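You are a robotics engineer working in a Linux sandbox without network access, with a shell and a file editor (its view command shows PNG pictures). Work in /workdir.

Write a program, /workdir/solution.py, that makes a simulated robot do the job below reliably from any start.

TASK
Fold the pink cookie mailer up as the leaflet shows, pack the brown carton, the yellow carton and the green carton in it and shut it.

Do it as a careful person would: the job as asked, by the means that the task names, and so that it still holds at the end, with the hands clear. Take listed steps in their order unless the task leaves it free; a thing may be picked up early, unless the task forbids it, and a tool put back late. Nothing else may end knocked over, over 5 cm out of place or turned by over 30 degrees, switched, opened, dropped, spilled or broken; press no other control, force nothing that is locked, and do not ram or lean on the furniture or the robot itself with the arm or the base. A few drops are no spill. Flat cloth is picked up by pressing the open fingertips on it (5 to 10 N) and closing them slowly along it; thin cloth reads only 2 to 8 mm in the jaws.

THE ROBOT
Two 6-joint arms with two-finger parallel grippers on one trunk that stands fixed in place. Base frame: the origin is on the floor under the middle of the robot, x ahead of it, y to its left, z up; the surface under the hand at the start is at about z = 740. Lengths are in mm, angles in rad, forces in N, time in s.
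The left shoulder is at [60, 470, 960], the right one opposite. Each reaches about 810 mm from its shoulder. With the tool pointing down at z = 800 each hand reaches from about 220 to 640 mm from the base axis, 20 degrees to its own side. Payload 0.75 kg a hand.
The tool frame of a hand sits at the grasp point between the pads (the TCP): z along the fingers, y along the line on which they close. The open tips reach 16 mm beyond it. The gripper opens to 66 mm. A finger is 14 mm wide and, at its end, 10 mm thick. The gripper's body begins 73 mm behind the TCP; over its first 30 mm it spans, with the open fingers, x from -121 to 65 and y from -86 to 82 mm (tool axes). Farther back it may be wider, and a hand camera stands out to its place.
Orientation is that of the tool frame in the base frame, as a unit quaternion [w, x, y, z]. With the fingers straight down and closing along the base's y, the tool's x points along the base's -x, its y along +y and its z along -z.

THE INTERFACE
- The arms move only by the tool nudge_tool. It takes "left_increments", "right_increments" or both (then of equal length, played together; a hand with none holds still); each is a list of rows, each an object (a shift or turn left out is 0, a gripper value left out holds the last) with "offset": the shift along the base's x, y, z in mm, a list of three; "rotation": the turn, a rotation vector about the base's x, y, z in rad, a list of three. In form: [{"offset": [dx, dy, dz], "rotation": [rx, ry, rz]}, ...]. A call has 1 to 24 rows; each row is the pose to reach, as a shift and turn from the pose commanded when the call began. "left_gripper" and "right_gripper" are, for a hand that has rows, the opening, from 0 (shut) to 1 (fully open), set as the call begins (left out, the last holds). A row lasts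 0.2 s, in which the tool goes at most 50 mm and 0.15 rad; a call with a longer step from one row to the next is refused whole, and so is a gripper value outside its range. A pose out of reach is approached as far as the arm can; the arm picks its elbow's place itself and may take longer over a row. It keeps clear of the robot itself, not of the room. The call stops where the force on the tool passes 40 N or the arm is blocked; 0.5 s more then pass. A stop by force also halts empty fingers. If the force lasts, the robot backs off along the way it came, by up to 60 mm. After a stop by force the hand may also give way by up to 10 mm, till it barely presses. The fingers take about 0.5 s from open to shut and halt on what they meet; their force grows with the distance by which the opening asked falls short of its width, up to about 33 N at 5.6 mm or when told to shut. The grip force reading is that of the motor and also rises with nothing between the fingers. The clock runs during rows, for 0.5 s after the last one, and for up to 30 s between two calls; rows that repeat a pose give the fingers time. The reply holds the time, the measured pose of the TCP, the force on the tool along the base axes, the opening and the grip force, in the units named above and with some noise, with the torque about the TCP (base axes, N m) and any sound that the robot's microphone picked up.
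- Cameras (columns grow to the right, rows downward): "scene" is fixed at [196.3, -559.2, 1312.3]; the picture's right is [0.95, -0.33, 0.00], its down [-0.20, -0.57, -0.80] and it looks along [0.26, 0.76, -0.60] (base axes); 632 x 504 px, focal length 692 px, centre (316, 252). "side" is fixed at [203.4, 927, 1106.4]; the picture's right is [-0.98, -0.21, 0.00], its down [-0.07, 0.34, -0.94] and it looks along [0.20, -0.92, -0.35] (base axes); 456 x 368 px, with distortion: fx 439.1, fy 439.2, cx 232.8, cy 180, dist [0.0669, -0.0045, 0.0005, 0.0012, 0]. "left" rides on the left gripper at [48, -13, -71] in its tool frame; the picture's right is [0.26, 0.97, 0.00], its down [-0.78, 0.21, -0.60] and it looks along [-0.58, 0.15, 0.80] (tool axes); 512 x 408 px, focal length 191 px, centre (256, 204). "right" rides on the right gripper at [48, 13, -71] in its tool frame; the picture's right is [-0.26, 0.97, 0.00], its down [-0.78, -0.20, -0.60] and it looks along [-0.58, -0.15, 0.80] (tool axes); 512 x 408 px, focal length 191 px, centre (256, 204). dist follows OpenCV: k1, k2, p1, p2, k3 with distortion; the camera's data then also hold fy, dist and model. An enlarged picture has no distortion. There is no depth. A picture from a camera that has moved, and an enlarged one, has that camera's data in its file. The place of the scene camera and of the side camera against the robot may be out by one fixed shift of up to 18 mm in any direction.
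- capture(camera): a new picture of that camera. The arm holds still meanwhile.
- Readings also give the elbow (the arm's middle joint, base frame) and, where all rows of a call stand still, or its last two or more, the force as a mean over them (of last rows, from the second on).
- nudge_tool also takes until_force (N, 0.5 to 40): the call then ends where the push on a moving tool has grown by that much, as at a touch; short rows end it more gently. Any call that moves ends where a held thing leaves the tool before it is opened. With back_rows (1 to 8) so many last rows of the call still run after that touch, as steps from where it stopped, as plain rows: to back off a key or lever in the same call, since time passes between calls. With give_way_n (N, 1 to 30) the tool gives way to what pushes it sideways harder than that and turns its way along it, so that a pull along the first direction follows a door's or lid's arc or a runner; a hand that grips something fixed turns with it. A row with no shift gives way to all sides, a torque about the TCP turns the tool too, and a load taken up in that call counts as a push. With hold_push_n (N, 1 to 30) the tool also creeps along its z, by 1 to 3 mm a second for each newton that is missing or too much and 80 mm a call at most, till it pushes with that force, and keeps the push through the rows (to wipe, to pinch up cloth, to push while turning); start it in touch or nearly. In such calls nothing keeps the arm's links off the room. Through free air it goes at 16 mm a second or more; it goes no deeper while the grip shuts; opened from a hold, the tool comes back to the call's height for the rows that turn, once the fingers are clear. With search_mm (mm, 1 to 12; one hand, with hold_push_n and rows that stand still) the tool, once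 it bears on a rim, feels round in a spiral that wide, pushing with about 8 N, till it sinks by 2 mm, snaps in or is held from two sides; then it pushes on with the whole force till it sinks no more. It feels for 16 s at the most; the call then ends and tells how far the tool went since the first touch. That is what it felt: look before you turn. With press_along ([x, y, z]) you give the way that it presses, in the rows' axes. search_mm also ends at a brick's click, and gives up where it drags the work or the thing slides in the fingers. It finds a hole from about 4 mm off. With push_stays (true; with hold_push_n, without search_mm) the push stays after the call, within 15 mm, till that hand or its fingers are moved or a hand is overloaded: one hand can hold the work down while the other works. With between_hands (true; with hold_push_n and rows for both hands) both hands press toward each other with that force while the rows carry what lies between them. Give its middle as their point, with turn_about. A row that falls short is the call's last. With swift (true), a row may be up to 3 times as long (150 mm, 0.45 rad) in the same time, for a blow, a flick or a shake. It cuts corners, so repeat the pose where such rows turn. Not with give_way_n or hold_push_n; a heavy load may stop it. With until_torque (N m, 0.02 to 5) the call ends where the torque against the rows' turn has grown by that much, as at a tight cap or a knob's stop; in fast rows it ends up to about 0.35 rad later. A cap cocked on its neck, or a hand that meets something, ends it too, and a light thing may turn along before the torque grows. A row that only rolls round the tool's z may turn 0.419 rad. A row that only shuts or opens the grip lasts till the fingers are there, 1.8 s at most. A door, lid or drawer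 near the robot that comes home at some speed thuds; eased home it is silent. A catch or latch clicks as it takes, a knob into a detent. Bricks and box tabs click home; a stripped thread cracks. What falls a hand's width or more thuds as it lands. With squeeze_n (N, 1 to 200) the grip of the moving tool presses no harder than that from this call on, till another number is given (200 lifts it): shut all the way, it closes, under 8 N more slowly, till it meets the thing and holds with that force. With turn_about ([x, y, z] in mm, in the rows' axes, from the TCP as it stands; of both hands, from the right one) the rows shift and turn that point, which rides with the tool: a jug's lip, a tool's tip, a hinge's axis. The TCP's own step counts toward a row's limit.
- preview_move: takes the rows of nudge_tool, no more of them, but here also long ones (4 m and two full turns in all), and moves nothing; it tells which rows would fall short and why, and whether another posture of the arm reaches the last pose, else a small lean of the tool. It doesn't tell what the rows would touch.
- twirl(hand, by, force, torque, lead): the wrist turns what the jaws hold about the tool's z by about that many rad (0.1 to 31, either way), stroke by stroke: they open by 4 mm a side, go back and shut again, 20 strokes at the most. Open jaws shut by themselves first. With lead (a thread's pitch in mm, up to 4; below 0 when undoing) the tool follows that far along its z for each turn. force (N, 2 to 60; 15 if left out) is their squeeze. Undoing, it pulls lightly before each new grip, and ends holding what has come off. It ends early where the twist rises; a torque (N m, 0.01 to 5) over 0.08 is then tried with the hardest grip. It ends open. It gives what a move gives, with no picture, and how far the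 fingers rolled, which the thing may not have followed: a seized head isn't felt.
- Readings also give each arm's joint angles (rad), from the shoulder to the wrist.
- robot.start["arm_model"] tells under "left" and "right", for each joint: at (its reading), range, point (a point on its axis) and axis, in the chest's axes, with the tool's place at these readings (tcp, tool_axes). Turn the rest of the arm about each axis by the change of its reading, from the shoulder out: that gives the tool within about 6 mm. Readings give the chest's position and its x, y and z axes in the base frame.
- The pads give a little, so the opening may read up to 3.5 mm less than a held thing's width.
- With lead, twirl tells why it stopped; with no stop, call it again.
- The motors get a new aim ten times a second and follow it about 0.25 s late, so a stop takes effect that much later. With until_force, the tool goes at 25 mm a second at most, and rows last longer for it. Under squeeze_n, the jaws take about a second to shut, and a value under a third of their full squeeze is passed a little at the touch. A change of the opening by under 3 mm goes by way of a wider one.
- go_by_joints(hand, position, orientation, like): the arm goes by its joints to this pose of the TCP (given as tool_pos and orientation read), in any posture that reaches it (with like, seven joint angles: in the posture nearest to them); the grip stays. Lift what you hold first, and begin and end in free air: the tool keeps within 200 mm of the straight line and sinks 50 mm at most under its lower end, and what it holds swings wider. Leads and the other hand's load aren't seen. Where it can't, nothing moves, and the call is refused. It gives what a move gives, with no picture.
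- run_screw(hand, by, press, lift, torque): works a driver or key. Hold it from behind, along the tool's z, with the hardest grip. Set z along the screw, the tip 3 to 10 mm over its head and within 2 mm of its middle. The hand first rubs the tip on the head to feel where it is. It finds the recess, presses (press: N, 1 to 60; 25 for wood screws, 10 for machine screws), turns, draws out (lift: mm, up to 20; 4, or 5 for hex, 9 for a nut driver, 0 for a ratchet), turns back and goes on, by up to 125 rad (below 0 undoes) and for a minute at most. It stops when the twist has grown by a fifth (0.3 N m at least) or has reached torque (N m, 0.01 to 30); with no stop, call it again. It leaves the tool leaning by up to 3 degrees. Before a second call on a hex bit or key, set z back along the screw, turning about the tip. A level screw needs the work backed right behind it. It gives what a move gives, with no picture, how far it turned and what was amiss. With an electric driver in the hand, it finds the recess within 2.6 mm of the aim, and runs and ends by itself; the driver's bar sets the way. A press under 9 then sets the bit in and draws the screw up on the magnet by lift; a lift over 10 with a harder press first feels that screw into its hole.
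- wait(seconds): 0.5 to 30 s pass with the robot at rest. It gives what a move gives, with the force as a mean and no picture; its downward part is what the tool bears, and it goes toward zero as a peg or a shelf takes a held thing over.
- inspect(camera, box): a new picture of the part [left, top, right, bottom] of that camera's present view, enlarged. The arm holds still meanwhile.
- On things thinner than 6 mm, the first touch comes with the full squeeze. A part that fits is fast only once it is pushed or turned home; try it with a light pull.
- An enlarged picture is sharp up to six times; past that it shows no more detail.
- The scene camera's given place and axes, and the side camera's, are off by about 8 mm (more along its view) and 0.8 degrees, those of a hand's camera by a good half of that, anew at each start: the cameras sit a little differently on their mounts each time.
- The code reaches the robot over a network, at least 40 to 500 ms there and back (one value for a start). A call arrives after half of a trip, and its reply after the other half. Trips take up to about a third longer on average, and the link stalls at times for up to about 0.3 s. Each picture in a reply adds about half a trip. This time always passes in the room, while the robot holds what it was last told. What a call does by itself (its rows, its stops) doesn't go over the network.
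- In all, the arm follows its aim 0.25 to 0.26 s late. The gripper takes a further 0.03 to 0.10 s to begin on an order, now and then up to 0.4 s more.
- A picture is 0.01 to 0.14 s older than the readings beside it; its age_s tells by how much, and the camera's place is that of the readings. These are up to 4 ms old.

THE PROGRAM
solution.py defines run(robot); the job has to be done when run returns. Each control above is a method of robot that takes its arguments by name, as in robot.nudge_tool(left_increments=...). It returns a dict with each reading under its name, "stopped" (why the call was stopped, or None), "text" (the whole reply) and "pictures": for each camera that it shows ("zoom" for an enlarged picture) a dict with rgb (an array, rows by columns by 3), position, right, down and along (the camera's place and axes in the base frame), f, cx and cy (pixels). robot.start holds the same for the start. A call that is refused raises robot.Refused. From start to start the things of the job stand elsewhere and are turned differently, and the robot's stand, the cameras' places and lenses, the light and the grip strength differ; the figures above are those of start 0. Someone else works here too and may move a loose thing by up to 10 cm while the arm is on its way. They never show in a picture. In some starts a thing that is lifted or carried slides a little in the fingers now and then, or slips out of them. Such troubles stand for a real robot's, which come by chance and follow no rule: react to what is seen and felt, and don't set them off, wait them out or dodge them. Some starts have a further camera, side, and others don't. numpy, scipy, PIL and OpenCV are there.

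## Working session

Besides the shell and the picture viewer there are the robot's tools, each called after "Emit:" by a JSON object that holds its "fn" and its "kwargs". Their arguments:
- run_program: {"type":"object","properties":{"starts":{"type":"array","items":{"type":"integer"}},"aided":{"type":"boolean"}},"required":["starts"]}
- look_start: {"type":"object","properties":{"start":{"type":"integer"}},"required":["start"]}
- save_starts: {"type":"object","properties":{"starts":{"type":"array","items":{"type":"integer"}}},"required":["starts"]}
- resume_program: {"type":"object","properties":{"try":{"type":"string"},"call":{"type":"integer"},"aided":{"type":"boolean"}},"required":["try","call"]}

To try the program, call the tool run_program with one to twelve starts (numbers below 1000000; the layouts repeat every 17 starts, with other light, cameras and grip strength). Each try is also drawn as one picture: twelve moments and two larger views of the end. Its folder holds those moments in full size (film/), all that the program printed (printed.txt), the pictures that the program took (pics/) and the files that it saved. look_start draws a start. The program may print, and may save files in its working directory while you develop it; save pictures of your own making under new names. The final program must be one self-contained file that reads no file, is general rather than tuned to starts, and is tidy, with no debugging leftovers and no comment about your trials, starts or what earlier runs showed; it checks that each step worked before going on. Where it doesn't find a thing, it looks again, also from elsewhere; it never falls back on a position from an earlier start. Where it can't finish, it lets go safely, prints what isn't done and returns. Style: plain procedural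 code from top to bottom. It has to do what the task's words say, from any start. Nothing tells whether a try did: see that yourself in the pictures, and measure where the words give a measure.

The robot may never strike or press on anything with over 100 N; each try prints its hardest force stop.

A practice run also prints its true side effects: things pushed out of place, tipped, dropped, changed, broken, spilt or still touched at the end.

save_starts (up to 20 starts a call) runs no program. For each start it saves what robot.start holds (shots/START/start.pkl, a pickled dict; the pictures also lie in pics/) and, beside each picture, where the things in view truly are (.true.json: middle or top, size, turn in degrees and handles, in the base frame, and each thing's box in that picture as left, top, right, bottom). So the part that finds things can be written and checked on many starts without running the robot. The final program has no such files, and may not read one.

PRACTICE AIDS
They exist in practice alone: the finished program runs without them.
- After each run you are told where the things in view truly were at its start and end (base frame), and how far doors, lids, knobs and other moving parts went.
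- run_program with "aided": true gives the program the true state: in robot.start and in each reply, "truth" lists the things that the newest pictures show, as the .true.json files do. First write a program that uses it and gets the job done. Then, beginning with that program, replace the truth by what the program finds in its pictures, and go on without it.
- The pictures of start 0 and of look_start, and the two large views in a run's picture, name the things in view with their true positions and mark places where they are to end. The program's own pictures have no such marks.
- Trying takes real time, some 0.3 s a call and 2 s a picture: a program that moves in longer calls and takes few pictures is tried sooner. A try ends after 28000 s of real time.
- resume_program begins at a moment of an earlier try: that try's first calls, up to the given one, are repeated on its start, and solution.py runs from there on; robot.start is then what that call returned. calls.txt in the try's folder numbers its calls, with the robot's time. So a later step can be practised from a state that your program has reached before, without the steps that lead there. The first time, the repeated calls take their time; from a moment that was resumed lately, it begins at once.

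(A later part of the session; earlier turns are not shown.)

```bash
cd /workdir; cat f/p6_pack.py f/p7_shut.py f/p8_run.py f/dev.py
```

```text
# ---------------------------------------------------------------- the cartons

SLOTS = (45.5, -45.5, 0)
PACKING_PITCH = -18
GRASP_HEIGHT = 15
GRASP_OPENING = 56
HAND_LANE = vec((345, -100), (545, -100), (545, -205), (345, -205))


def work_area():
    """For each cell of the table's grid, its distance from where the mailer and the low hands will pass."""
    grid = table_grid(5)
    free = np.ones(grid.shape[:2], np.uint8)
    outlines = [HAND_LANE]
    stops = [frame(), SCOOPING_PLACE, *REARING_WAY, WAY_HOME, HOME]
    for leg, (start, end) in enumerate(zip(stops, stops[1:])):
        for x, y, yaw in np.linspace(start, start + np.r_[end[:2] - start[:2], wrap(end[2] - start[2])], 12):
            outlines += [np.array(panel[3]) @ rz(yaw)[:2, :2].T + (x, y) for name, panel in PANELS.items()
                         if leg < 3 or name.split()[-1] in ("floor", "outer", "top", "inner")]
    for outline in outlines:
        cv2.fillPoly(free, [np.round((outline - grid[0, 0, :2]) / 5).astype(np.int32)], 0)
    return 5 * cv2.distanceTransform(free, cv2.DIST_L2, 5)


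def gap_to(area, pose):
    columns, rows = np.round((carton_points(pose)[:, :2] - table_grid(5)[0, 0, :2]) / 5).astype(int).T
    return area[rows, columns].min()


def in_the_way():
    area = work_area()
    return sorted((c for c in COLOURS if gap_to(area, job.cartons[c]) < 14), key=lambda c: job.cartons[c][1])


def obstacles_for(colour):
    return np.vstack([mailer_points()] + [carton_points(job.cartons[c]) for c in COLOURS if c != colour])


def over_carton(pose, turn, pitch, lean=0):
    axes = rz(pose[2] + turn) @ rx(lean) @ tool_axes("right", pitch, 0, -180)
    return vec(*pose[:2], TABLE + GRASP_HEIGHT) - axes @ TIP, axes, ZERO


def best_grasp(pose, obstacles, pitches, leans=(0,)):
    """The (turn, pitch, lean) that suits best to take a carton at a pose; None if none does."""
    found = []
    for turn, pitch, lean in itertools.product((0, 180), pitches, leans):
        grasp = over_carton(pose, turn, pitch, lean)
        postures = [posture("right", *w[:2]) for w in (grasp, shifted(grasp, z=70), shifted(grasp, z=25, back=110))]
        if all(q is not None and q[1] < 1.16 and q[4] > 0.3 and abs(q[5]) < 2.9 for q in postures):
            gap = min(room("right", shifted(grasp, back=back), GRASP_OPENING, obstacles) for back in (0, 25, 110))
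            strain = max(0, 0.6 - min(q[4] for q in postures)) + max(0, max(q[2] for q in postures) - 2.6)
            if gap > 3:
                found.append((abs(lean) + abs(pitch) / 4 + 40 * strain - min(gap, 20), (turn, pitch, lean)))
    return min(found)[1] if found else None


def take_carton(colour, way):
    """Picks a carton up in one of the ways that best_grasp tells."""
    hand, grasp = "right", over_carton(job.cartons[colour], *way)
    swing({hand: shifted(grasp, z=25, back=110), "left": parked("left")}, {hand: OPEN})
    move(hand, shifted(grasp, back=110), free=True)
    grasp = over_carton(look_at_carton(colour), *way)
    move(hand, shifted(grasp, back=25), 20, grip=GRASP_OPENING, free=True)
    settle(hand)
    move(hand, grasp, 8)
    need(norm(measured(hand)[0] - grasp[0]) < 7, f"a finger has met the {colour} carton")
    set_grip(hand, 0, squeeze_n=15)
    set_grip(hand, 0)
    need(23 < width(hand) < 44, f"the {colour} carton isn't in the fingers")
    job.carrying = True
    move(hand, shifted(grasp, z=70), 20)


def release_carton(opening):
    need(width("right") > 23, "the carton has slipped from the fingers")
    job.carrying = False
    set_grip("right", opening, squeeze_n=200)


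def free_spot(colour, pitch):
    """A pose out of the way at which a carton can be set down and later be taken for packing."""
    obstacles, now, area = obstacles_for(colour), job.cartons[colour], work_area()
    others = np.vstack([carton_points(job.cartons[c]) for c in COLOURS if c != colour])[:, :2]
    spots = [vec(x, y, 0) for x in range(290, 575, 10) for y in range(-250, -150, 10)]
    for pose in sorted(spots, key=lambda pose: norm(pose[:2] - now[:2]) / 4 + pose[1]):
        beside = (np.abs(others - pose[:2]) - (CARTON[:2] / 2 + (14, 34))).max(1).min()
        if beside > 0 and gap_to(area, pose) > 19 and best_grasp(pose, obstacles, [PACKING_PITCH]):
            way = best_grasp(pose, obstacles, [pitch])
            if way:
                return over_carton(pose, *way), pose
    return None


def set_aside(*colours):
    """Moves the first of these cartons for which there is a grasp and a free spot."""
    for colour in colours:
        way = best_grasp(job.cartons[colour], obstacles_for(colour), (0, -18, 18, -30, 30), (0, -8, 8, -15, 15))
        found = way and free_spot(colour, way[1])
        if found:
            break
    need(found, "there is no way to set a carton aside")
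    take_carton(colour, way)
    down, job.cartons[colour] = found
    swing({"right": shifted(down, z=70)})
    move("right", shifted(down, z=12), 15, free=True)
    move("right", shifted(down, z=1), 5)
    release_carton(GRASP_OPENING)
    move("right", [shifted(down, back=45), shifted(down, back=45, z=90)], 25, free=True)


def pack(colour, slot):
    hand = "right"
    way = best_grasp(job.cartons[colour], obstacles_for(colour), [PACKING_PITCH])
    if not way:
        return set_aside(colour)

    def over_slot(z, v=slot):
        return spot((4, v, z), tool_axes(hand, PACKING_PITCH, 0, -180))

    q = posture(hand, *over_slot(28)[:2])
    if q is None or q[1] > 1.18:
        hold_side("left", CLOSING_PLACE)
        return free_side("left")
    take_carton(colour, way)
    place, axes, _ = arms[hand].aim
    move(hand, (vec(place[0], min(place[1], job.origin[1] - 280), TABLE + 100), axes, ZERO), 25)
    swing({hand: over_slot(105, -280)})
    move(hand, over_slot(100), 25)
    look(["left"])
    move(hand, over_slot(84), 10, free=True)
    settle(hand)
    move(hand, over_slot(28 if slot else 32), 8)
    release_carton(46)
    job.cartons[colour] = vec(*to_base((4, slot, 0))[:2], job.yaw)
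    move(hand, over_slot(70), 10)
    move(hand, [over_slot(115), over_slot(150, -200)], 25, free=True)


# ---------------------------------------------------------------- tuck flap, wings and lid

def hold_side(hand, place):
    """Grips a finished side wall and brings the mailer to a place by it."""
    def grasp():
        return spot((-24, SIDE[hand] * 89.7, 38), tool_axes(hand, -8, 0, -180))

    swing({hand: shifted(grasp(), u=-10, v=SIDE[hand] * 70, z=20, back=70)}, {hand: 36})
    move(hand, shifted(grasp(), back=70), free=True)
    confirm(hand)
    move(hand, shifted(grasp(), back=30), 15, free=True)
    settle(hand)
    move(hand, grasp(), 8, free=True)
    move(hand, pressing(grasp(), 8), grip=0)
    need(5 < width(hand) < 12, "the side wall isn't in the fingers")
    if distance_from(place) > 8:
        carry(hand, place, grasp)
        move(hand, pressing(grasp(), 8))
    look([OTHER[hand]])


def free_side(hand):
    move(hand, shifted(arms[hand].aim), grip=34)
    move(hand, shifted(arms[hand].aim, back=80), 15, free=True)
    move(hand, shifted(arms[hand].aim, v=SIDE[hand] * 70, z=40), free=True)


def lid_frame(back, lid):
    """The middle of the lid's crease, and axes with x out of the lid's outer face and z along the lid."""
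    return vec(51.4 + 58 * cos(back), 0, CARD / 2 + 58 * sin(back)), ry(90 - back - lid)


def fold_tuck(hand):
    """Pinches the tuck flap from the side and bends it so that it rests at a good half of square."""
    back, lid, start, top = job.angles["back"], job.angles["lid"], job.angles["tuck"], 100

    def pinch(angle):
        crease, axes = lid_frame(back - (angle - start) / 25, lid - (angle - start) / 12)
        flap = axes @ ry(-angle)
        target = crease + axes @ vec(0, 0, 99.4) + flap @ vec(0, SIDE[hand] * 56, 31)
        return spot(target, flap @ tool_axes(hand, 0, 80, 90))

    swing({hand: shifted(pinch(start), v=SIDE[hand] * 70)}, {hand: 50})
    move(hand, pinch(start), 12, free=True)
    settle(hand)
    set_grip(hand, 0)
    need(holds_card(hand), "the tuck flap isn't in the fingers")
    move(hand, [pinch(angle) for angle in np.linspace(start, top, 9)], 10)
    move(hand, [pinch(angle) for angle in np.linspace(top, 0.56 * top, 5)], 12)
    set_grip(hand, 30)
    move(hand, shifted(arms[hand].aim, v=SIDE[hand] * 70), 14, free=True)
    expect({"tuck": 54})


def fold_wing(hand):
    """Sweeps a wing round with one finger and pinches it nearly flat against the lid."""
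    crease, lid = lid_frame(job.angles["back"], job.angles["lid"])
    axes, gap = lid @ tool_axes(hand, 0, 62, 90), 9

    def pad(ahead, v, opening=OPEN):
        point = vec(0, -np.sign(axes[0, 1]) * opening / 2, 14)
        return spot(crease + lid @ vec(-ahead, SIDE[hand] * v, 42), axes, point)

    pinched = pad(gap, 54, gap + 1.5)
    swing({hand: shifted(pad(-10, 185), z=90)}, {hand: OPEN})
    move(hand, [pad(-22, 160), pad(-22, 114)], 18, free=True)
    move(hand, [pad(10, 112), pad(25, 103), pad(33, 90), pad(32, 74), pad(23, 56)], 7)
    move(hand, line(pad(23, 56), pinched, count=3), 50, grip=gap + 1.5)
    move(hand, line(pinched, pad(33, 60), count=3), 50, grip=OPEN)
    move(hand, [pad(33, 90), pad(30, 170)], 12)
    expect({hand + " wing": 94})


def tuck_is_folded():
    return job.angles["tuck"] > 42


def wing_is_folded(hand):
    return job.angles[hand + " wing"] > 86


def fold_flaps(hand):
    hold_side(OTHER[hand], HOME if hand == "left" else CLOSING_PLACE)
    if not tuck_is_folded():
        fold_tuck(hand)
        look([hand])
    if not wing_is_folded(hand):
        fold_wing(hand)
    free_side(OTHER[hand])


def lid_slope():
    """The lid's angle over the open top: 0 when shut."""
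    return 180 - job.angles["back"] - job.angles["lid"]


def on_lid(slope, back, along):
    """A point of the lid's middle line, and the lid's outward normal."""
    crease = vec(51.4 + 58 * cos(back), 0, 59.3)
    return crease + along * vec(-cos(slope), 0, sin(slope)), vec(sin(slope), 0, cos(slope))


def before_front(hand, gap=0):
    return spot((-63 - gap, SIDE[hand] * 12, 34), rz(SIDE[hand] * 18) @ tool_axes(hand, 0, 62, -90))


def lower_lid():
    """Creases the lid till it stands half open by itself; the left hand keeps the box from sliding."""
    hand, other, low = "right", "left", 33
    start, back = lid_slope(), job.angles["back"]
    axes = rz(22) @ tool_axes(hand, 0, 54, -90)

    def finger(slope, gap=0):
        point, normal = on_lid(slope, np.interp(slope, (60, max(start, 61)), (90, back)), 78)
        push = 0 if gap else np.interp(slope, (30, 95), (2, 0))
        return spot(point + normal * (CARD / 2 + gap), axes, tip_corner(axes, vec(-1, 0, -1)), -normal * push)

    swing({other: shifted(before_front(other, 8), v=110, z=70), hand: shifted(finger(start, 14), v=-120, z=40)},
          {hand: 0, other: 0})
    move(other, before_front(other, 8), free=True)
    confirm(hand)
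    move(other, before_front(other), 8, free=True)
    move(hand, finger(start, 14), 25, free=True)
    move(hand, [finger(slope) for slope in np.linspace(start, low, 9)], 7)
    move(hand, [finger(45), finger(60), finger(80, 14), shifted(finger(80, 14), v=-120, z=40)], 14)
    move(other, [before_front(other, 8), shifted(before_front(other, 8), v=110, z=70)], free=True)
    expect({"lid": 26, "back": 87})


def tuck_is_in():
    return lid_slope() < 35 and job.angles["tuck"] > 75


def lead_tuck_in():
    """One finger on the tuck flap bends it and draws the lid down till the flap is behind the front wall."""
    hand, other, lever = "left", "right", 33
    start, bend, back = lid_slope(), job.angles["tuck"], job.angles["back"]
    axes, rear_axes = rz(22) @ tool_axes(hand, 0, 63, -90), rz(26) @ tool_axes(other, 0, 53, -90)
    rear_corner = tip_corner(rear_axes, vec(-1, 0, -1))

    def finger(slope, tuck, gap=0):
        crease, _ = on_lid(slope, np.interp(tuck, (bend, bend + 35), (back, 88)), 99.4)
        along, normal = vec(-cos(tuck - slope), 0, -sin(tuck - slope)), vec(-sin(tuck - slope), 0, cos(tuck - slope))
        push = np.clip(tuck - bend, 0, 0.42 * tuck) * 4.4 / lever
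        return spot(crease + along * lever + normal * (CARD / 2 + gap), axes, tip_corner(axes, vec(1, 0, -1)),
                    -normal * push)

    def behind(gap):
        return spot((54.5 + gap, -18, 22), rear_axes, rear_corner)

    swing({other: shifted(behind(25), u=-20, v=-140, z=100), hand: shifted(finger(start, bend, 18), v=90, z=40)},
          {hand: 0, other: 0})
    move_both({other: [shifted(behind(25), z=60), behind(25)], hand: finger(start, bend, 18)}, 25, free=True)
    confirm(hand)
    move(other, behind(0), 8, free=True)
    stop = behind(0)
    settle(hand)
    move(hand, finger(start, bend), 6)
    for slope, tuck in (((start + 41) / 2, bend + 2), (41, bend + 5), (39, max(72, bend + 8)), (38, 88), (37, 101),
                        (29, 101), (22, 100)):
        brace = job.axes @ vec(-max(0, tuck - 60) / 8, 0, 0)
        play({hand: line(arms[hand].aim, finger(slope, tuck), 6), other: [(*stop[:2], brace)]})
        given = where(other, rear_corner)[0] - 54.5
        if tuck > 70 and given > 0:
            set_frame(*to_base((given, 0, 0))[:2], job.yaw)
    last = arms[hand].aim
    play({hand: line(last, shifted(last, u=-17), count=6), other: line(arms[other].aim, stop, count=6)})
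    move(hand, shifted(last, u=-25, z=17), 6)
    move_both({other: [behind(12), shifted(behind(12), v=-120, z=70)], hand: shifted(last, u=-20, v=60, z=90)}, 25)
    expect({"lid": 70, "tuck": 90, "back": 88})


def lid_is_shut():
    return lid_slope() < 6 and job.angles["tuck"] > 75


def press_lid():
    hand = "left"
    axes = rz(22) @ tool_axes(hand, 0, 63, -90)

    def finger(z, press=0):
        return spot((-24, 0, z), axes, tip_corner(axes, vec(1, 0, -1)), -press * UP)

    above = 75 + 76 * math.tan(math.radians(np.clip(lid_slope(), 0, 40)))
    swing({hand: shifted(finger(above + 30), v=60)}, {hand: 0})
    move(hand, finger(above), free=True)
    confirm(hand)
    move(hand, [finger(75, 3), finger(60, 4)], 5)
    move(hand, finger(58, 9), 5)
    move(hand, [finger(68), finger(100)], 5)
    move(hand, shifted(finger(140), v=90), free=True)
    expect({"lid": 91, "tuck": 88, "back": 89})


# ---------------------------------------------------------------- the job

TRIES = 5


def let_go():
    """Stops pressing, opens the fingers a little, and draws both hands back and up."""
    job.carrying = False
    for hand in HANDS:
        try:
            move(hand, shifted(arms[hand].aim), grip=min(OPEN, width(hand) + 22), squeeze_n=200)
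            if arms[hand].aim[0][2] < TABLE + 230:
                move(hand, shifted(arms[hand].aim, back=50), 12)
                move(hand, shifted(arms[hand].aim, v=SIDE[hand] * 60, z=TABLE + 250 - arms[hand].aim[0][2]), 20)
        except Trouble as trouble:
            print(f"the {hand} hand couldn't draw back: {trouble}")


def next_step():
    """The step that is needed next, with its arguments; None once the job is done."""
    if not job.trusted:
        return (calibrate,)
    if tuck_is_in():
        return None if lid_is_shut() else (press_lid,)
    if all(side_is_shut(hand) for hand in HANDS):
        for colour, slot in zip(COLOURS, SLOTS):
            if colour not in job.packed:
                return pack, colour, slot
        for hand in HANDS:
            if not (tuck_is_folded() and wing_is_folded(hand)):
                return fold_flaps, hand
        return (lead_tuck_in,) if lid_slope() < 76 else (lower_lid,)
    if job.angles["back"] < 20 and in_the_way():
        return set_aside, *in_the_way()
    if job.angles["back"] < 20 and distance_from(SCOOPING_PLACE) > (45 if front_is_started() else 25):
        return (slide_blank,)
    if job.angles["back"] < 55:
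        return (raise_front_and_back,)
    if job.angles["front"] < 74:
        return (crease_front,)
    for hand in HANDS:
        if not (side_is_shut(hand) or ear_is_in(hand, "back") and ear_is_in(hand, "front")):
            return fold_ears, hand
    return shut_side, "right" if side_is_shut("left") else "left"


def attempt(step, *arguments):
    """Takes a step, and looks at what it has done."""
    try:
        step(*arguments)
    except Trouble as trouble:
        print(f"{step.__name__}: {trouble}")
        let_go()
    if not job.trusted:
        return
    if step not in (calibrate, set_aside):
        look()
    if step in (calibrate, set_aside, slide_blank, pack) or step is shut_side and all(map(side_is_shut, HANDS)):
        find_cartons()


def run(robot):
    set_up(robot)
    job.carrying, job.cartons, job.trusted = False, {}, []
    set_frame(*HOME)
    job.angles, job.changed = {name: 0.0 for name in PANELS if name != "floor"}, set()
    tries = collections.Counter()
    try:
        for step in iter(next_step, None):
            tries[step] += 1
            need(tries[step] <= TRIES, f"{step[0].__name__} didn't work in {TRIES} tries")
            attempt(*step)
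        print("The mailer is folded, packed and shut.")
        swing({hand: parked(hand) for hand in HANDS})
    except Trouble as trouble:
        print("The job isn't done:", trouble)
        let_go()


# ================= DEV =================
MAXTRY = 3
import pickle, sys, time, traceback
np.set_printoptions(precision=1, suppress=True, linewidth=200)
D = SimpleNamespace(n=0, T={}, pics=0, looks=[], step='', seen={}, off=None, calls=[], fmax=0, dev=[], cpu=0, t0=time.time())
TN = {'front': 'front wall', 'back': 'back wall', 'lid': 'lid', 'tuck': 'tuck flap'}
for _h in HANDS:
    TN.update({f'{_h} {a}': f'{_h} {b}' for a, b in (('front ear', 'front ear'), ('back ear', 'back ear'), ('wing', 'lid wing'), ('outer', 'outer wall'), ('top', 'wall top'), ('inner', 'inner wall'))})
def short(k): return ''.join(w[0] for w in k.split()) if ' ' in k else k
def note(reply):
    for x in reply.get('truth') or []: D.T[x['name'].replace('pink cookie mailer ', '')] = dict(x, n=D.pics)
_call = call
def call(control, **arguments):
    D.n += 1
    r = _call(control, **arguments)
    if r.get('pictures'): D.pics += 1; note(r)
    if arguments.get('squeeze_n') == 15 and D.step.startswith('pack'): job.taken = (read_joints('right'), camera_now('right')['position'], camera_axes(camera_now('right')), {k: v.copy() for k, v in job.cartons.items()})
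    if 'left_tool_pos' in r:
        f = sys._getframe(1); names = []
        while f and len(names) < 7: names.append(f'{f.f_code.co_name}:{f.f_lineno}'); f = f.f_back
        names = [x for x in names if x.split(':')[0] not in ('send', 'play', 'move', 'move_both', 'set_grip', 'swing', 'move_held', 'attempt', '_attempt', 'run', '_run')]
        x = ' | '.join(l for l in r['text'].split('\n') if l and not l.startswith(('t:', 'left_', 'right_', 'chest', 'left joints', 'right joints', 'stops so')))
        s = f'{D.n} t{r["t"]:.0f} {"<".join(names[:2])} '
        if hasattr(job, 'origin'):
            for h in HANDS:
                if h + '_increments' in arguments:
                    s += f'{h[0]} tip{where(h)} err{(measured(h)[0] - arms[h].aim[0]) @ job.axes} F{np.array(r[h + "_contact_force"]) @ job.axes} w{width(h)} '
        D.calls.append(s + x[:200])
        if not VISION and names[0].split(':')[0] in ('click_side', 'press_side', 'roll_side') and D.step.startswith('shut_side'):
            h = D.step.split()[1]; w = width(h); n0 = D.pics
            if h + '_increments' in arguments and (names[0][0] != 'r' and arms[h].aim[0][2] < 830 or arms[h].aim[0][2] < 780 and w > 45):
                picture(h); g = lambda k: f'{D.T[k]["now"]:.0f}' if k in D.T and D.T[k]['n'] > n0 else '?'
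                D.click = getattr(D, 'click', '') + f' {w:.0f}:{g(h + " wall top")}/{g(h + " inner wall")}' + '!' * ('click' in r['text']) + (f'(b{g("back wall")} f{g("front wall")})' if names[0][0] == 'r' else '')
                D.calls.append('      ' + D.click[-30:])
        if r['stopped'] and 'left the tool' not in r['stopped'] or 'out of reach' in x: print('   STOP', s[:60], x[x.find('reach') + 36:][:90] if 'reach' in x else '')
    return r
_picture = picture
def picture(name, points=None):
    v = _picture(name, points)
    if v: v['index'] = D.pics
    return v
def true_xy(c, yaw):
    o, p, a = D.off
    return vec(*(p + rz(a)[:2, :2] @ (vec(*c[:2]) - o)), yaw + a)
def true_frame():
    m = D.T['pink cookie mailer']; p = true_xy(m['centre'], m['yaw'] + 90); p[2] = wrap(p[2]); return p
def record(kind, views, **more):
    D.looks.append(dict(kind=kind, step=D.step, n=D.n, caller=[f.name for f in traceback.extract_stack()[-6:-2]], views=[{k: v for k, v in w.items() if k not in ('rgb', 'pink', 'hidden', 'card', 'coarse', 'tones') and not k.startswith('_')} for w in views],
        frame=frame(), angles=dict(job.angles), changed=set(job.changed), cartons={k: v.copy() for k, v in job.cartons.items()}, T=dict(D.T), off=D.off,
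        hands={h: (*measured(h), width(h), read_joints(h)) for h in HANDS}, **more))
def fresh(name, views): return name in D.T and views and D.T[name]['n'] >= min(v['index'] for v in views)
def state():
    return ' '.join(f'{short(k)}={a:.0f}' for k, a in job.angles.items() if abs(a) > 2.5) + f' {frame()}'
def news():
    old = getattr(D, 'told', {}); new = {k: a for k, a in job.angles.items() if abs(a - old.get(k, 0)) > 3}; D.told = {**old, **new}
    return ' '.join(f'{short(k)}={a:.0f}' for k, a in new.items()) + ' ' + str(frame().round().astype(int))
_track, _search_carton, _best_place, _confirm, _release_carton = track, search_carton, best_place, confirm, release_carton
def track(views):
    record('track', views, quick=False); t0 = time.process_time()
    ok = _track(views); bad = []; D.cpu += time.process_time() - t0
    if fresh('pink cookie mailer', views):
        p = true_frame(); d = frame() - p; D.dev.append(d); d = d - np.median(D.dev, 0); D.calls.append(f'      true {p}')
        if norm(d[:2]) + 2 * abs(d[2]) > 12:
            bad.append(f'pose {frame()}/{p}')
            if not VISION and norm(d[:2]) + 2 * abs(d[2]) > 20: set_frame(*p); bad.append('FIX')
        for k, t in TN.items():
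            if fresh(t, views) and abs(job.angles[k] - D.T[t]['now']) > 9:
                bad.append(f'{short(k)} {job.angles[k]:.0f}/{D.T[t]["now"]:.0f}')
                if not VISION and abs(job.angles[k] - D.T[t]['now']) > 15: job.angles[k] = D.T[t]['now']; bad.append('FIX')
        D.calls.append('      TRUE ' + ' '.join(f'{short(k)}={D.T[t]["now"]:.0f}' for k, t in TN.items() if fresh(t, views) and abs(D.T[t]['now']) > 2.5))
    if bad or not ok: print(f'   {D.n} track {ok}', *bad)
    D.calls.append('      ' + state())
    return ok
def best_place(views, shape):
    if sys._getframe(1).f_code.co_name == 'confirm': record('confirm', views)
    return _best_place(views, shape)
def release_carton(opening):
    if opening < 50:
        v = picture('right'); record('held', [v], taken=getattr(job, 'taken', None)); c = D.step.split()[1] + ' carton'
        if fresh(c, [v]):
            t = D.T[c]; q = true_xy(t['centre'], t['yaw'] + 90)
            print(f'   {D.n} held {to_mailer(vec(*q[:2], t["centre"][2]))} tilt {t["tilt"]} tip {where("right")} w{width("right")}')
    _release_carton(opening)
def search_carton(views, c):
    record('cartons', views, colours=[c])
    p = _search_carton(views, c)
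    if fresh(c + ' carton', views) and D.off:
        t = D.T[c + ' carton']; q = true_xy(t['centre'], t['yaw'] + 90)
        bad = p is None or norm(p[:2] - q[:2]) > 12 or abs(wrap(p[2] - q[2], 180)) > 10
        if bad or t['tilt'] > 3: print(f'   {D.n} {c} seen {p} true {q} z {t["centre"][2]} tilt {t["tilt"]}')
        if bad and not VISION: return q
    return p
_calibrate = calibrate
def calibrate():
    _calibrate(); m = D.T.get('pink cookie mailer')
    if m: D.off = (vec(*m['centre'][:2]), frame()[:2], wrap(job.yaw - m['yaw'] - 90))
    print('cal', D.n, job.reading['t'], frame(), job.trusted[2:], *(('off', D.off[1] - D.off[0], round(D.off[2], 1)) if m else ()))
def dump():
    pickle.dump(dict(looks=D.looks, arms=arms, cameras={k: {a: b for a, b in v.items() if a != 'rgb'} for k, v in job.cameras.items()}), open('looks.pkl', 'wb')); open('trace.txt', 'w').write('\n'.join(D.calls) + '\n')
_attempt = attempt
def attempt(step, *a):
    D.step = step.__name__ + ''.join(' ' + str(x) for x in a)
    pickle.dump((dict((k, v) for k, v in vars(job).items() if k not in ('robot', 'reading')), arms, {k: v for k, v in vars(D).items() if k not in ('looks', 'calls', 'resumed')}), open(f'state_{D.n}.pkl', 'wb'))
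    if step not in (set_aside, calibrate): print(f'{D.n} t{job.reading["t"]:.0f} {news()} > {D.step.replace("raise_front_and_back", "rfb")}')
    D.calls.append('==== ' + D.step); D.seen[D.step] = D.seen.get(D.step, 0) + 1
    if STOP and D.step.startswith(STOP) or D.seen[D.step] > (1 if step is shut_side else MAXTRY): raise SystemExit
    _attempt(step, *a)
    if getattr(D, 'click', ''): print('  ', D.click); D.click = ''
_set_up = set_up
def set_up(robot):
    D.pick = int(abs(robot.start['left_tool_pos'][0] * 10 + robot.start['right_tool_pos'][1] * 10))
    if not RESUME: note(robot.start); _set_up(robot)
    else: job.robot, job.reading = robot, robot.start
    exec(VARY, globals())
_next_step = next_step
def next_step():
    if RESUME and not hasattr(D, 'resumed'):
        j, a, d = pickle.load(open(RESUME, 'rb')); vars(job).update(j); arms.update(a); vars(D).update(d); D.resumed = True; D.pics = 0; D.seen = {}; D.t0 = time.time()
        for t in D.T.values(): t['n'] = -1
    return _next_step()
VARY = """
BACK_BEND = [165, 170, 160, 165][D.pick % 4]; print('vary', BACK_BEND)
"""
_run = run
def run(robot):
    try: _run(robot)
    except SystemExit: pass
    except Exception: print(traceback.format_exc()[-900:])
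    print(f'END {D.n} t{job.reading["t"]:.0f} real {time.strftime("%H:%M", time.gmtime(D.t0))}+{time.time() - D.t0:.0f} pics {D.pics} cpu {D.cpu:.0f} | {state() if hasattr(job, "origin") else ""}'); dump()
```

Emit:
{"fn": "run_program", "kwargs": {"starts": [12,0,8,9,13,5,4,15], "aided": true}}

```text
start 12: the program ran to its end; ended at 689 s after 314 calls; force stops 0; side effects: none; picture: runs/105_start12/film.png
truly, at the start (base frame, mm): pink cookie mailer middle [359.0, 110.0, 741.0], turned -81.0 degrees; brown carton middle [499.0, -126.0, 754.0], turned -180.0 degrees; pink cookie mailer inside top [363.0, 111.0, 743.0], turned -81.0 degrees; yellow carton middle [381.0, -163.0, 754.0], turned 39.0 degrees; green carton middle [273.0, -218.0, 754.0], turned 24.0 degrees; orange star disc middle [368.0, -436.0, 760.0], turned -90.0 degrees; blue clover disc middle [448.0, -436.0, 760.0], turned -90.0 degrees; pink cookie mailer right inner wall middle [386.0, -74.0, 741.0], turned to -0.0 degrees (shut 90.0, open 0.0); wooden disc rest middle [368.0, -436.0, 749.0], turned -90.0 degrees; yellow flower disc middle [288.0, -436.0, 760.0], turned -90.0 degrees; pink cookie mailer right wall top middle [382.0, -43.0, 741.0], turned to -0.0 degrees (shut 90.0, open 0.0); pink cookie mailer front wall middle [279.0, 99.0, 741.0], turned to 0.0 degrees (shut 90.0, open 0.0); red press knob middle [543.0, -436.0, 754.0], turned -90.0 degrees; pink cookie mailer left front ear middle [264.0, 210.0, 741.0], turned to -0.0 degrees (shut 90.0, open 0.0); pink cookie mailer right outer wall middle [377.0, -11.0, 741.0], turned to -0.0 degrees (shut 90.0, open 0.0); pink cookie mailer right front ear middle [297.0, -12.0, 741.0], turned to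 -0.0 degrees (shut 90.0, open 0.0)
truly, at the end (base frame, mm): pink cookie mailer middle [388.0, 18.0, 741.0], turned -92.0 degrees; brown carton middle [502.0, -244.0, 754.0], turned -88.0 degrees; pink cookie mailer inside top [392.0, 17.0, 743.0], turned -92.0 degrees; yellow carton middle [382.0, -247.0, 754.0], turned 90.0 degrees; green carton middle [291.0, -246.0, 754.0], turned 92.0 degrees; pink cookie mailer tuck flap middle [427.0, 16.0, 922.0], turned to 1.4 degrees (shut 90.0, open 0.0); pink cookie mailer right lid wing middle [436.0, -88.0, 848.0], turned to 0.7 degrees (shut 90.0, open 0.0); pink cookie mailer left lid wing middle [445.0, 118.0, 848.0], turned to -1.4 degrees (shut 90.0, open 0.0); pink cookie mailer left inner wall middle [394.0, 186.0, 797.0], turned to 1.0 degrees (shut 90.0, open 0.0); pink cookie mailer lid middle [440.0, 15.0, 848.0], turned to 18.7 degrees (shut 90.0, open 0.0); pink cookie mailer right front ear middle [354.0, -69.0, 770.0], turned to 95.7 degrees (shut 90.0, open 0.0); pink cookie mailer left front ear middle [361.0, 108.0, 770.0], turned to 91.1 degrees (shut 90.0, open 0.0); pink cookie mailer left wall top middle [393.0, 161.0, 778.0], turned to 0.8 degrees (shut 90.0, open 0.0); pink cookie mailer right back ear middle [418.0, -76.0, 772.0], turned to 83.3 degrees (shut 90.0, open 0.0); pink cookie mailer left outer wall middle [392.0, 134.0, 759.0], turned to 35.8 degrees (shut 90.0, open 0.0); pink cookie mailer left back ear middle [425.0, 108.0, 772.0], turned to 84.2 degrees (shut 90.0, open 0.0)
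truly, parts that move: pink cookie mailer right inner wall turns from 90 (shut) to 0 (open) degrees: -0 at the start, -0 to 1.3 on the way, 1.2 at the end; pink cookie mailer right wall top turns from 90 (shut) to 0 (open) degrees: -0 at the start, -0.3 to 2 on the way, 1.1 at the end; pink cookie mailer front wall turns from 90 (shut) to 0 (open) degrees: 0 at the start, -35.1 to 146.5 on the way, 87.3 at the end; pink cookie mailer left front ear turns from 90 (shut) to 0 (open) degrees: -0 at the start, -29.3 to 156.7 on the way, 91.1 at the end; pink cookie mailer right outer wall turns from 90 (shut) to 0 (open) degrees: -0 at the start, -0.9 to 4.5 on the way, 0.7 at the end; pink cookie mailer right front ear turns from 90 (shut) to 0 (open) degrees: -0 at the start, -23 to 164.5 on the way, 95.7 at the end; pink cookie mailer left inner wall turns from 90 (shut) to 0 (open) degrees: -0 at the start, -0.1 to 8.7 on the way, 1 at the end; pink cookie mailer left wall top turns from 90 (shut) to 0 (open) degrees: -0 at the start, -0 to 9.7 on the way, 0.8 at the end
vary 165
cal 45 104.8 [366.1 105.9   7.6] ['scene', 'side'] off [ 7.1 -4.1] -1.4
109 t231  [366 106   8] > slide_blank
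128 t267 lfe=3 [324 134  24] > rfb
206 t443 front=39 back=75 lid=16 lfe=-3 [391  25   6] > crease_front
224 t490 front=88 lfe=-7 rfe=-10 [411  28  15] > fold_ears left
254 t561 back=81 lfe=94 lbe=85 [377  21   1] > fold_ears right
284 t630 front=84 rfe=96 rbe=84 [381  18   0] > shut_side left
   STOP 301 t668 roll_side:1669<shut_side:1713 l tip[ 49.3 131.5 103 
shut_side: stopped in row 24 (left hand): the arm was blocked; the commanded pose is now the measured one
314 t687 front=88 lo=35 [394  11  -3] > shut_side left
END 314 t687 real 22:51+1223 pics 100 cpu 12 | front=88 back=81 lid=18 lfe=92 lbe=85 lo=35 rfe=97 rbe=85 [394.3  11.3  -3.2]

start 0: the program ran to its end; ended at 281 s after 121 calls; force stops 0; side effects: none; picture: runs/105_start0/film.png
truly, at the start (base frame, mm): pink cookie mailer middle [286.0, 252.0, 741.0], turned -81.0 degrees; brown carton middle [331.0, -70.0, 754.0], turned 148.0 degrees; pink cookie mailer inside top [290.0, 253.0, 743.0], turned -81.0 degrees; yellow carton middle [350.0, -159.0, 754.0], turned 72.0 degrees; green carton middle [485.0, -68.0, 754.0], turned -68.0 degrees; pink cookie mailer back wall middle [365.0, 266.0, 741.0], turned to -0.0 degrees (shut 90.0, open 0.0); pink cookie mailer lid middle [443.0, 279.0, 741.0], turned to -0.0 degrees (shut 90.0, open 0.0); pink cookie mailer left lid wing middle [426.0, 380.0, 741.0], turned to 0.0 degrees (shut 90.0, open 0.0); pink cookie mailer left back ear middle [345.0, 376.0, 741.0], turned to 0.0 degrees (shut 90.0, open 0.0); pink cookie mailer tuck flap middle [517.0, 291.0, 741.0], turned to -0.0 degrees (shut 90.0, open 0.0); pink cookie mailer left outer wall middle [266.0, 373.0, 741.0], turned to -0.0 degrees (shut 90.0, open 0.0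); pink cookie mailer right lid wing middle [460.0, 177.0, 741.0], turned to 0.0 degrees (shut 90.0, open 0.0); pink cookie mailer right back ear middle [382.0, 155.0, 741.0], turned to 0.0 degrees (shut 90.0, open 0.0); pink cookie mailer left wall top middle [260.0, 405.0, 741.0], turned to -0.0 degrees (shut 90.0, open 0.0); pink cookie mailer left inner wall middle [255.0, 436.0, 741.0], turned to -0.0 degrees (shut 90.0, open 0.0); pink cookie mailer right outer wall middle [306.0, 132.0, 741.0], turned to -0.0 degrees (shut 90.0, open 0.0)
truly, at the end (base frame, mm): pink cookie mailer middle [286.0, 252.0, 741.0], turned -81.0 degrees; brown carton middle [331.0, -70.0, 754.0], turned 148.0 degrees; pink cookie mailer inside top [290.0, 253.0, 743.0], turned -81.0 degrees; yellow carton middle [350.0, -255.0, 754.0], turned -90.0 degrees; green carton middle [491.0, -254.0, 754.0], turned -90.0 degrees; pink cookie mailer left back ear middle [345.0, 376.0, 741.0], turned to 0.0 degrees (shut 90.0, open 0.0); pink cookie mailer left outer wall middle [266.0, 373.0, 741.0], turned to -0.0 degrees (shut 90.0, open 0.0); pink cookie mailer left wall top middle [260.0, 405.0, 741.0], turned to -0.0 degrees (shut 90.0, open 0.0); pink cookie mailer back wall middle [365.0, 266.0, 741.0], turned to -0.0 degrees (shut 90.0, open 0.0); pink cookie mailer left inner wall middle [255.0, 436.0, 741.0], turned to -0.0 degrees (shut 90.0, open 0.0); pink cookie mailer left lid wing middle [426.0, 380.0, 741.0], turned to 0.0 degrees (shut 90.0, open 0.0); pink cookie mailer left front ear middle [189.0, 350.0, 741.0], turned to -0.0 degrees (shut 90.0, open 0.0); pink cookie mailer lid middle [443.0, 279.0, 741.0], turned to -0.0 degrees (shut 90.0, open 0.0); pink cookie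 mailer front wall middle [207.0, 239.0, 741.0], turned to 0.0 degrees (shut 90.0, open 0.0); pink cookie mailer right inner wall middle [316.0, 69.0, 741.0], turned to -0.0 degrees (shut 90.0, open 0.0); pink cookie mailer right back ear middle [382.0, 155.0, 741.0], turned to 0.0 degrees (shut 90.0, open 0.0)
truly, parts that move: pink cookie mailer back wall turns from 90 (shut) to 0 (open) degrees: -0 at the start, -0 to -0 on the way, -0 at the end; pink cookie mailer lid turns from 90 (shut) to 0 (open) degrees: -0 at the start, -0 to -0 on the way, -0 at the end; pink cookie mailer left lid wing turns from 90 (shut) to 0 (open) degrees: 0 at the start, 0 to 0 on the way, 0 at the end; pink cookie mailer left back ear turns from 90 (shut) to 0 (open) degrees: 0 at the start, 0 to 0 on the way, 0 at the end; pink cookie mailer tuck flap turns from 90 (shut) to 0 (open) degrees: -0 at the start, -0 to -0 on the way, -0 at the end; pink cookie mailer left outer wall turns from 90 (shut) to 0 (open) degrees: -0 at the start, -0 to -0 on the way, -0 at the end; pink cookie mailer right lid wing turns from 90 (shut) to 0 (open) degrees: 0 at the start, 0 to 0 on the way, 0 at the end; pink cookie mailer right back ear turns from 90 (shut) to 0 (open) degrees: 0 at the start, 0 to 0 on the way, 0 at the end
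vary 160
cal 48 145.9 [290.4 254.6   9.5] ['scene', 'side'] off [4.4 2.6] 0.5
set_aside: there is no way to set a carton aside
set_aside: there is no way to set a carton aside
set_aside: there is no way to set a carton aside
END 121 t280 real 22:50+534 pics 45 cpu 0 |  [290.4 254.6   9.5]

start 8: the program ran to its end; ended at 682 s after 393 calls; force stops 0; side effects: none; picture: runs/105_start8/film.png
truly, at the start (base frame, mm): pink cookie mailer middle [377.0, 93.0, 741.0], turned -64.0 degrees; brown carton middle [342.0, -130.0, 754.0], turned 79.0 degrees; pink cookie mailer inside top [380.0, 95.0, 743.0], turned -64.0 degrees; yellow carton middle [573.0, -59.0, 754.0], turned -37.0 degrees; green carton middle [549.0, -219.0, 754.0], turned -20.0 degrees; pink cookie mailer front wall middle [305.0, 59.0, 741.0], turned to 0.0 degrees (shut 90.0, open 0.0); pink cookie mailer left front ear middle [257.0, 160.0, 741.0], turned to -0.0 degrees (shut 90.0, open 0.0); pink cookie mailer left outer wall middle [323.0, 204.0, 741.0], turned to -0.0 degrees (shut 90.0, open 0.0); pink cookie mailer back wall middle [449.0, 129.0, 741.0], turned to -0.0 degrees (shut 90.0, open 0.0); pink cookie mailer left wall top middle [309.0, 233.0, 741.0], turned to -0.0 degrees (shut 90.0, open 0.0); pink cookie mailer right front ear middle [355.0, -42.0, 741.0], turned to -0.0 degrees (shut 90.0, open 0.0); pink cookie mailer left back ear middle [399.0, 229.0, 741.0], turned to 0.0 degrees (shut 90.0, open 0.0); pink cookie mailer right outer wall middle [430.0, -17.0, 741.0], turned to -0.0 degrees (shut 90.0, open 0.0); pink cookie mailer left inner wall middle [296.0, 261.0, 741.0], turned to -0.0 degrees (shut 90.0, open 0.0); pink cookie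 mailer right back ear middle [497.0, 27.0, 741.0], turned to 0.0 degrees (shut 90.0, open 0.0); pink cookie mailer right wall top middle [444.0, -46.0, 741.0], turned to -0.0 degrees (shut 90.0, open 0.0)
truly, at the end (base frame, mm): pink cookie mailer middle [374.0, 28.0, 741.0], turned -89.0 degrees; brown carton middle [349.0, -250.0, 754.0], turned 91.0 degrees; pink cookie mailer inside top [378.0, 28.0, 743.0], turned -89.0 degrees; yellow carton middle [482.0, -244.0, 754.0], turned -90.0 degrees; green carton middle [561.0, -246.0, 754.0], turned -89.0 degrees; pink cookie mailer tuck flap middle [430.0, 29.0, 924.0], turned to 0.2 degrees (shut 90.0, open 0.0); pink cookie mailer right lid wing middle [435.0, -74.0, 849.0], turned to 0.3 degrees (shut 90.0, open 0.0); pink cookie mailer left lid wing middle [431.0, 132.0, 849.0], turned to 0.8 degrees (shut 90.0, open 0.0); pink cookie mailer left inner wall middle [373.0, 132.0, 805.0], turned to 71.7 degrees (shut 90.0, open 0.0); pink cookie mailer left wall top middle [372.0, 157.0, 791.0], turned to 33.8 degrees (shut 90.0, open 0.0); pink cookie mailer lid middle [434.0, 29.0, 848.0], turned to 13.1 degrees (shut 90.0, open 0.0); pink cookie mailer right front ear middle [345.0, -63.0, 771.0], turned to 89.0 degrees (shut 90.0, open 0.0); pink cookie mailer left front ear middle [342.0, 119.0, 771.0], turned to 86.0 degrees (shut 90.0, open 0.0); pink cookie mailer left outer wall middle [372.0, 139.0, 764.0], turned to 51.8 degrees (shut 90.0, open 0.0); pink cookie mailer right back ear middle [410.0, -64.0, 773.0], turned to 83.9 degrees (shut 90.0, open 0.0); pink cookie mailer left back ear middle [407.0, 121.0, 773.0], turned to 81.9 degrees (shut 90.0, open 0.0)
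truly, parts that move: pink cookie mailer front wall turns from 90 (shut) to 0 (open) degrees: 0 at the start, -28.2 to 143.9 on the way, 85.7 at the end; pink cookie mailer left front ear turns from 90 (shut) to 0 (open) degrees: -0 at the start, -36.2 to 148.9 on the way, 86 at the end; pink cookie mailer left outer wall turns from 90 (shut) to 0 (open) degrees: -0 at the start, -2.2 to 90.5 on the way, 51.8 at the end; pink cookie mailer back wall turns from 90 (shut) to 0 (open) degrees: -0 at the start, -0 to 141.4 on the way, 79.8 at the end; pink cookie mailer left wall top turns from 90 (shut) to 0 (open) degrees: -0 at the start, -0 to 61 on the way, 33.8 at the end; pink cookie mailer right front ear turns from 90 (shut) to 0 (open) degrees: -0 at the start, -16.3 to 154.2 on the way, 89 at the end; pink cookie mailer left back ear turns from 90 (shut) to 0 (open) degrees: 0 at the start, -7 to 142.9 on the way, 81.9 at the end; pink cookie mailer right outer wall turns from 90 (shut) to 0 (open) degrees: -0 at the start, -0.9 to 4.3 on the way, 0.7 at the end
vary 165
cal 48 110.2 [385.6  90.1  25. ] ['scene', 'side'] off [ 8.6 -2.9] -1.0
117 t254  [386  90  25] > slide_blank
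137 t292  [320 135  24] > rfb
204 t423 front=36 back=73 lid=13 [394  22   6] > crease_front
222 t464 front=85 lfe=-18 rfe=-4 [414  27  15] > fold_ears left
252 t525 back=78 lfe=88 lbe=84 [377  19   0] > fold_ears right
281 t584 rfe=91 rbe=86 [378  20   0] > shut_side left
    52:54/81(b80 f89) 33:53/99 38:52/97 22:54/111 8:58/121 8:59/120 8:60/120 8:60/120 9:60/119 9:61/119 9:61/119 9:61/119 34:49/105 22:49/116 36:47/102 22:50/114 22:50/113 8:58/122 8:59/120 9:60/120 9:60/119 9:61/119 9:61/119 9:61/119 9:61/119 34:49/107 21:49/116 36:47/102 24:49/114 22:49/114 8:58/122 8:59/121 9:60/120 9:60/120 9:61/119 9:61/119 9:61/119 9:61/119 34:49/105 22:49/117 40:46/106
393 t681 lo=54 lt=40 li=63 [383  26   0] > shut_side left
END 393 t681 real 22:51+1320 pics 138 cpu 12 | front=86 back=81 lid=11 lfe=85 lbe=83 lo=54 lt=40 li=63 rfe=90 rbe=85 [383.1  26.3   0.3]

start 9: the program ran to its end; ended at 752 s after 424 calls; force stops 0; side effects: none; picture: runs/105_start9/film.png
truly, at the start (base frame, mm): pink cookie mailer middle [251.0, 62.0, 741.0], turned -101.0 degrees; brown carton middle [323.0, -202.0, 754.0], turned -5.0 degrees; pink cookie mailer inside top [254.0, 61.0, 743.0], turned -101.0 degrees; yellow carton middle [525.0, -94.0, 754.0], turned 89.0 degrees; green carton middle [419.0, -224.0, 754.0], turned -177.0 degrees; pink cookie mailer back wall middle [330.0, 47.0, 741.0], turned to -0.0 degrees (shut 90.0, open 0.0); pink cookie mailer right lid wing middle [388.0, -69.0, 741.0], turned to 0.0 degrees (shut 90.0, open 0.0); pink cookie mailer lid middle [407.0, 32.0, 741.0], turned to -0.0 degrees (shut 90.0, open 0.0); pink cookie mailer left back ear middle [349.0, 158.0, 741.0], turned to 0.0 degrees (shut 90.0, open 0.0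); pink cookie mailer right back ear middle [307.0, -63.0, 741.0], turned to 0.0 degrees (shut 90.0, open 0.0); pink cookie mailer left lid wing middle [427.0, 134.0, 741.0], turned to 0.0 degrees (shut 90.0, open 0.0); pink cookie mailer left outer wall middle [273.0, 182.0, 741.0], turned to -0.0 degrees (shut 90.0, open 0.0); pink cookie mailer right inner wall middle [216.0, -121.0, 741.0], turned to -0.0 degrees (shut 90.0, open 0.0); pink cookie mailer tuck flap middle [481.0, 18.0, 741.0], turned to -0.0 degrees (shut 90.0, open 0.0); pink cookie mailer right wall top middle [222.0, -90.0, 741.0], turned to -0.0 degrees (shut 90.0, open 0.0); pink cookie mailer left wall top middle [279.0, 214.0, 741.0], turned to -0.0 degrees (shut 90.0, open 0.0)
truly, at the end (base frame, mm): pink cookie mailer middle [378.0, 20.0, 741.0], turned -91.0 degrees; brown carton middle [331.0, -252.0, 754.0], turned -90.0 degrees; pink cookie mailer inside top [382.0, 19.0, 743.0], turned -91.0 degrees; yellow carton middle [526.0, -252.0, 754.0], turned 91.0 degrees; green carton middle [416.0, -251.0, 754.0], turned -90.0 degrees; pink cookie mailer tuck flap middle [424.0, 19.0, 923.0], turned to 0.1 degrees (shut 90.0, open 0.0); pink cookie mailer right lid wing middle [431.0, -85.0, 849.0], turned to 0.4 degrees (shut 90.0, open 0.0); pink cookie mailer left lid wing middle [434.0, 122.0, 849.0], turned to 0.7 degrees (shut 90.0, open 0.0); pink cookie mailer left inner wall middle [380.0, 122.0, 804.0], turned to 71.3 degrees (shut 90.0, open 0.0); pink cookie mailer left wall top middle [380.0, 149.0, 791.0], turned to 36.8 degrees (shut 90.0, open 0.0); pink cookie mailer lid middle [433.0, 18.0, 848.0], turned to 15.9 degrees (shut 90.0, open 0.0); pink cookie mailer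 right front ear middle [345.0, -70.0, 770.0], turned to 88.7 degrees (shut 90.0, open 0.0); pink cookie mailer left front ear middle [349.0, 112.0, 770.0], turned to 84.6 degrees (shut 90.0, open 0.0); pink cookie mailer left outer wall middle [380.0, 131.0, 764.0], turned to 51.9 degrees (shut 90.0, open 0.0); pink cookie mailer right back ear middle [410.0, -74.0, 772.0], turned to 83.2 degrees (shut 90.0, open 0.0); pink cookie mailer left back ear middle [413.0, 112.0, 772.0], turned to 82.3 degrees (shut 90.0, open 0.0)
truly, parts that move: pink cookie mailer back wall turns from 90 (shut) to 0 (open) degrees: -0 at the start, -0 to 141.8 on the way, 80.8 at the end; pink cookie mailer right lid wing turns from 90 (shut) to 0 (open) degrees: 0 at the start, 0 to 0.5 on the way, 0.4 at the end; pink cookie mailer lid turns from 90 (shut) to 0 (open) degrees: -0 at the start, -0.2 to 36.4 on the way, 15.9 at the end; pink cookie mailer left back ear turns from 90 (shut) to 0 (open) degrees: 0 at the start, -8.5 to 142.6 on the way, 82.3 at the end; pink cookie mailer right back ear turns from 90 (shut) to 0 (open) degrees: 0 at the start, 0 to 144.9 on the way, 83.2 at the end; pink cookie mailer left lid wing turns from 90 (shut) to 0 (open) degrees: 0 at the start, 0 to 0.8 on the way, 0.7 at the end; pink cookie mailer left outer wall turns from 90 (shut) to 0 (open) degrees: -0 at the start, -2.3 to 90.5 on the way, 51.9 at the end; pink cookie mailer right inner wall turns from 90 (shut) to 0 (open) degrees: -0 at the start, -0 to 0.7 on the way, 0.1 at the end
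vary 165
cal 48 102.7 [258.1  61.2 -10.7] ['scene', 'side'] off [ 7.1 -0.8] 0.3
119 t241  [258  61 -11] > slide_blank
139 t276  [318 121  19] > slide_blank
158 t310  [321 135  25] > rfb
239 t476 front=38 back=74 lid=15 rt=3 [391  21   7] > crease_front
257 t519 front=87 lfe=-7 rfe=-7 [410  26  17] > fold_ears left
286 t583 back=82 lfe=86 lbe=83 [377  19   0] > fold_ears right
316 t647 rfe=90 rbe=85 [378  20   0] > shut_side left
    52:74/62(b79 f90) 36:70/82 22:66/98 8:66/114 8:66/114 9:66/114 9:66/114 9:66/114 9:66/114 9:66/114 10:66/114 35:57/101 25:56/109 36:54/97 20:57/110 8:61/119 8:61/119 9:61/118 9:61/118 9:62/118 9:62/117 9:63/116 10:64/116 34:55/101 25:55/110 36:53/99 26:55/108 22:55/108 8:60/120 8:60/120 9:60/119 9:61/119 9:62/118 9:63/117 9:65/115 10:65/114 34:54/102 25:54/110 40:52/102
424 t751 lo=52 lt=38 li=69 [384  18  -1] > shut_side left
END 424 t751 real 22:50+1444 pics 148 cpu 14 | front=87 back=81 lid=16 lfe=83 lbe=84 lo=52 lt=38 li=69 rfe=91 rbe=85 rt=4 [383.9  18.   -1.2]

start 13: the program ran to its end; ended at 655 s after 389 calls; force stops 0; side effects: none; picture: runs/105_start13/film.png
truly, at the start (base frame, mm): pink cookie mailer middle [403.0, 130.0, 741.0], turned -128.0 degrees; brown carton middle [333.0, -163.0, 754.0], turned -83.0 degrees; pink cookie mailer inside top [406.0, 127.0, 743.0], turned -128.0 degrees; yellow carton middle [443.0, -192.0, 754.0], turned 20.0 degrees; green carton middle [592.0, -176.0, 754.0], turned 14.0 degrees; pink cookie mailer right outer wall middle [328.0, 32.0, 741.0], turned to -0.0 degrees (shut 90.0, open 0.0); pink cookie mailer right front ear middle [272.0, 89.0, 741.0], turned to -0.0 degrees (shut 90.0, open 0.0); pink cookie mailer front wall middle [339.0, 178.0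, 741.0], turned to 0.0 degrees (shut 90.0, open 0.0); pink cookie mailer right wall top middle [308.0, 7.0, 741.0], turned to -0.0 degrees (shut 90.0, open 0.0); pink cookie mailer right back ear middle [397.0, -8.0, 741.0], turned to 0.0 degrees (shut 90.0, open 0.0); pink cookie mailer back wall middle [467.0, 80.0, 741.0], turned to -0.0 degrees (shut 90.0, open 0.0); pink cookie mailer right inner wall middle [289.0, -18.0, 741.0], turned to -0.0 degrees (shut 90.0, open 0.0); pink cookie mailer left front ear middle [409.0, 267.0, 741.0], turned to -0.0 degrees (shut 90.0, open 0.0); pink cookie mailer left outer wall middle [478.0, 227.0, 741.0], turned to -0.0 degrees (shut 90.0, open 0.0); pink cookie mailer right lid wing middle [466.0, -50.0, 741.0], turned to 0.0 degrees (shut 90.0, open 0.0); pink cookie mailer lid middle [529.0, 32.0, 741.0], turned to -0.0 degrees (shut 90.0, open 0.0)
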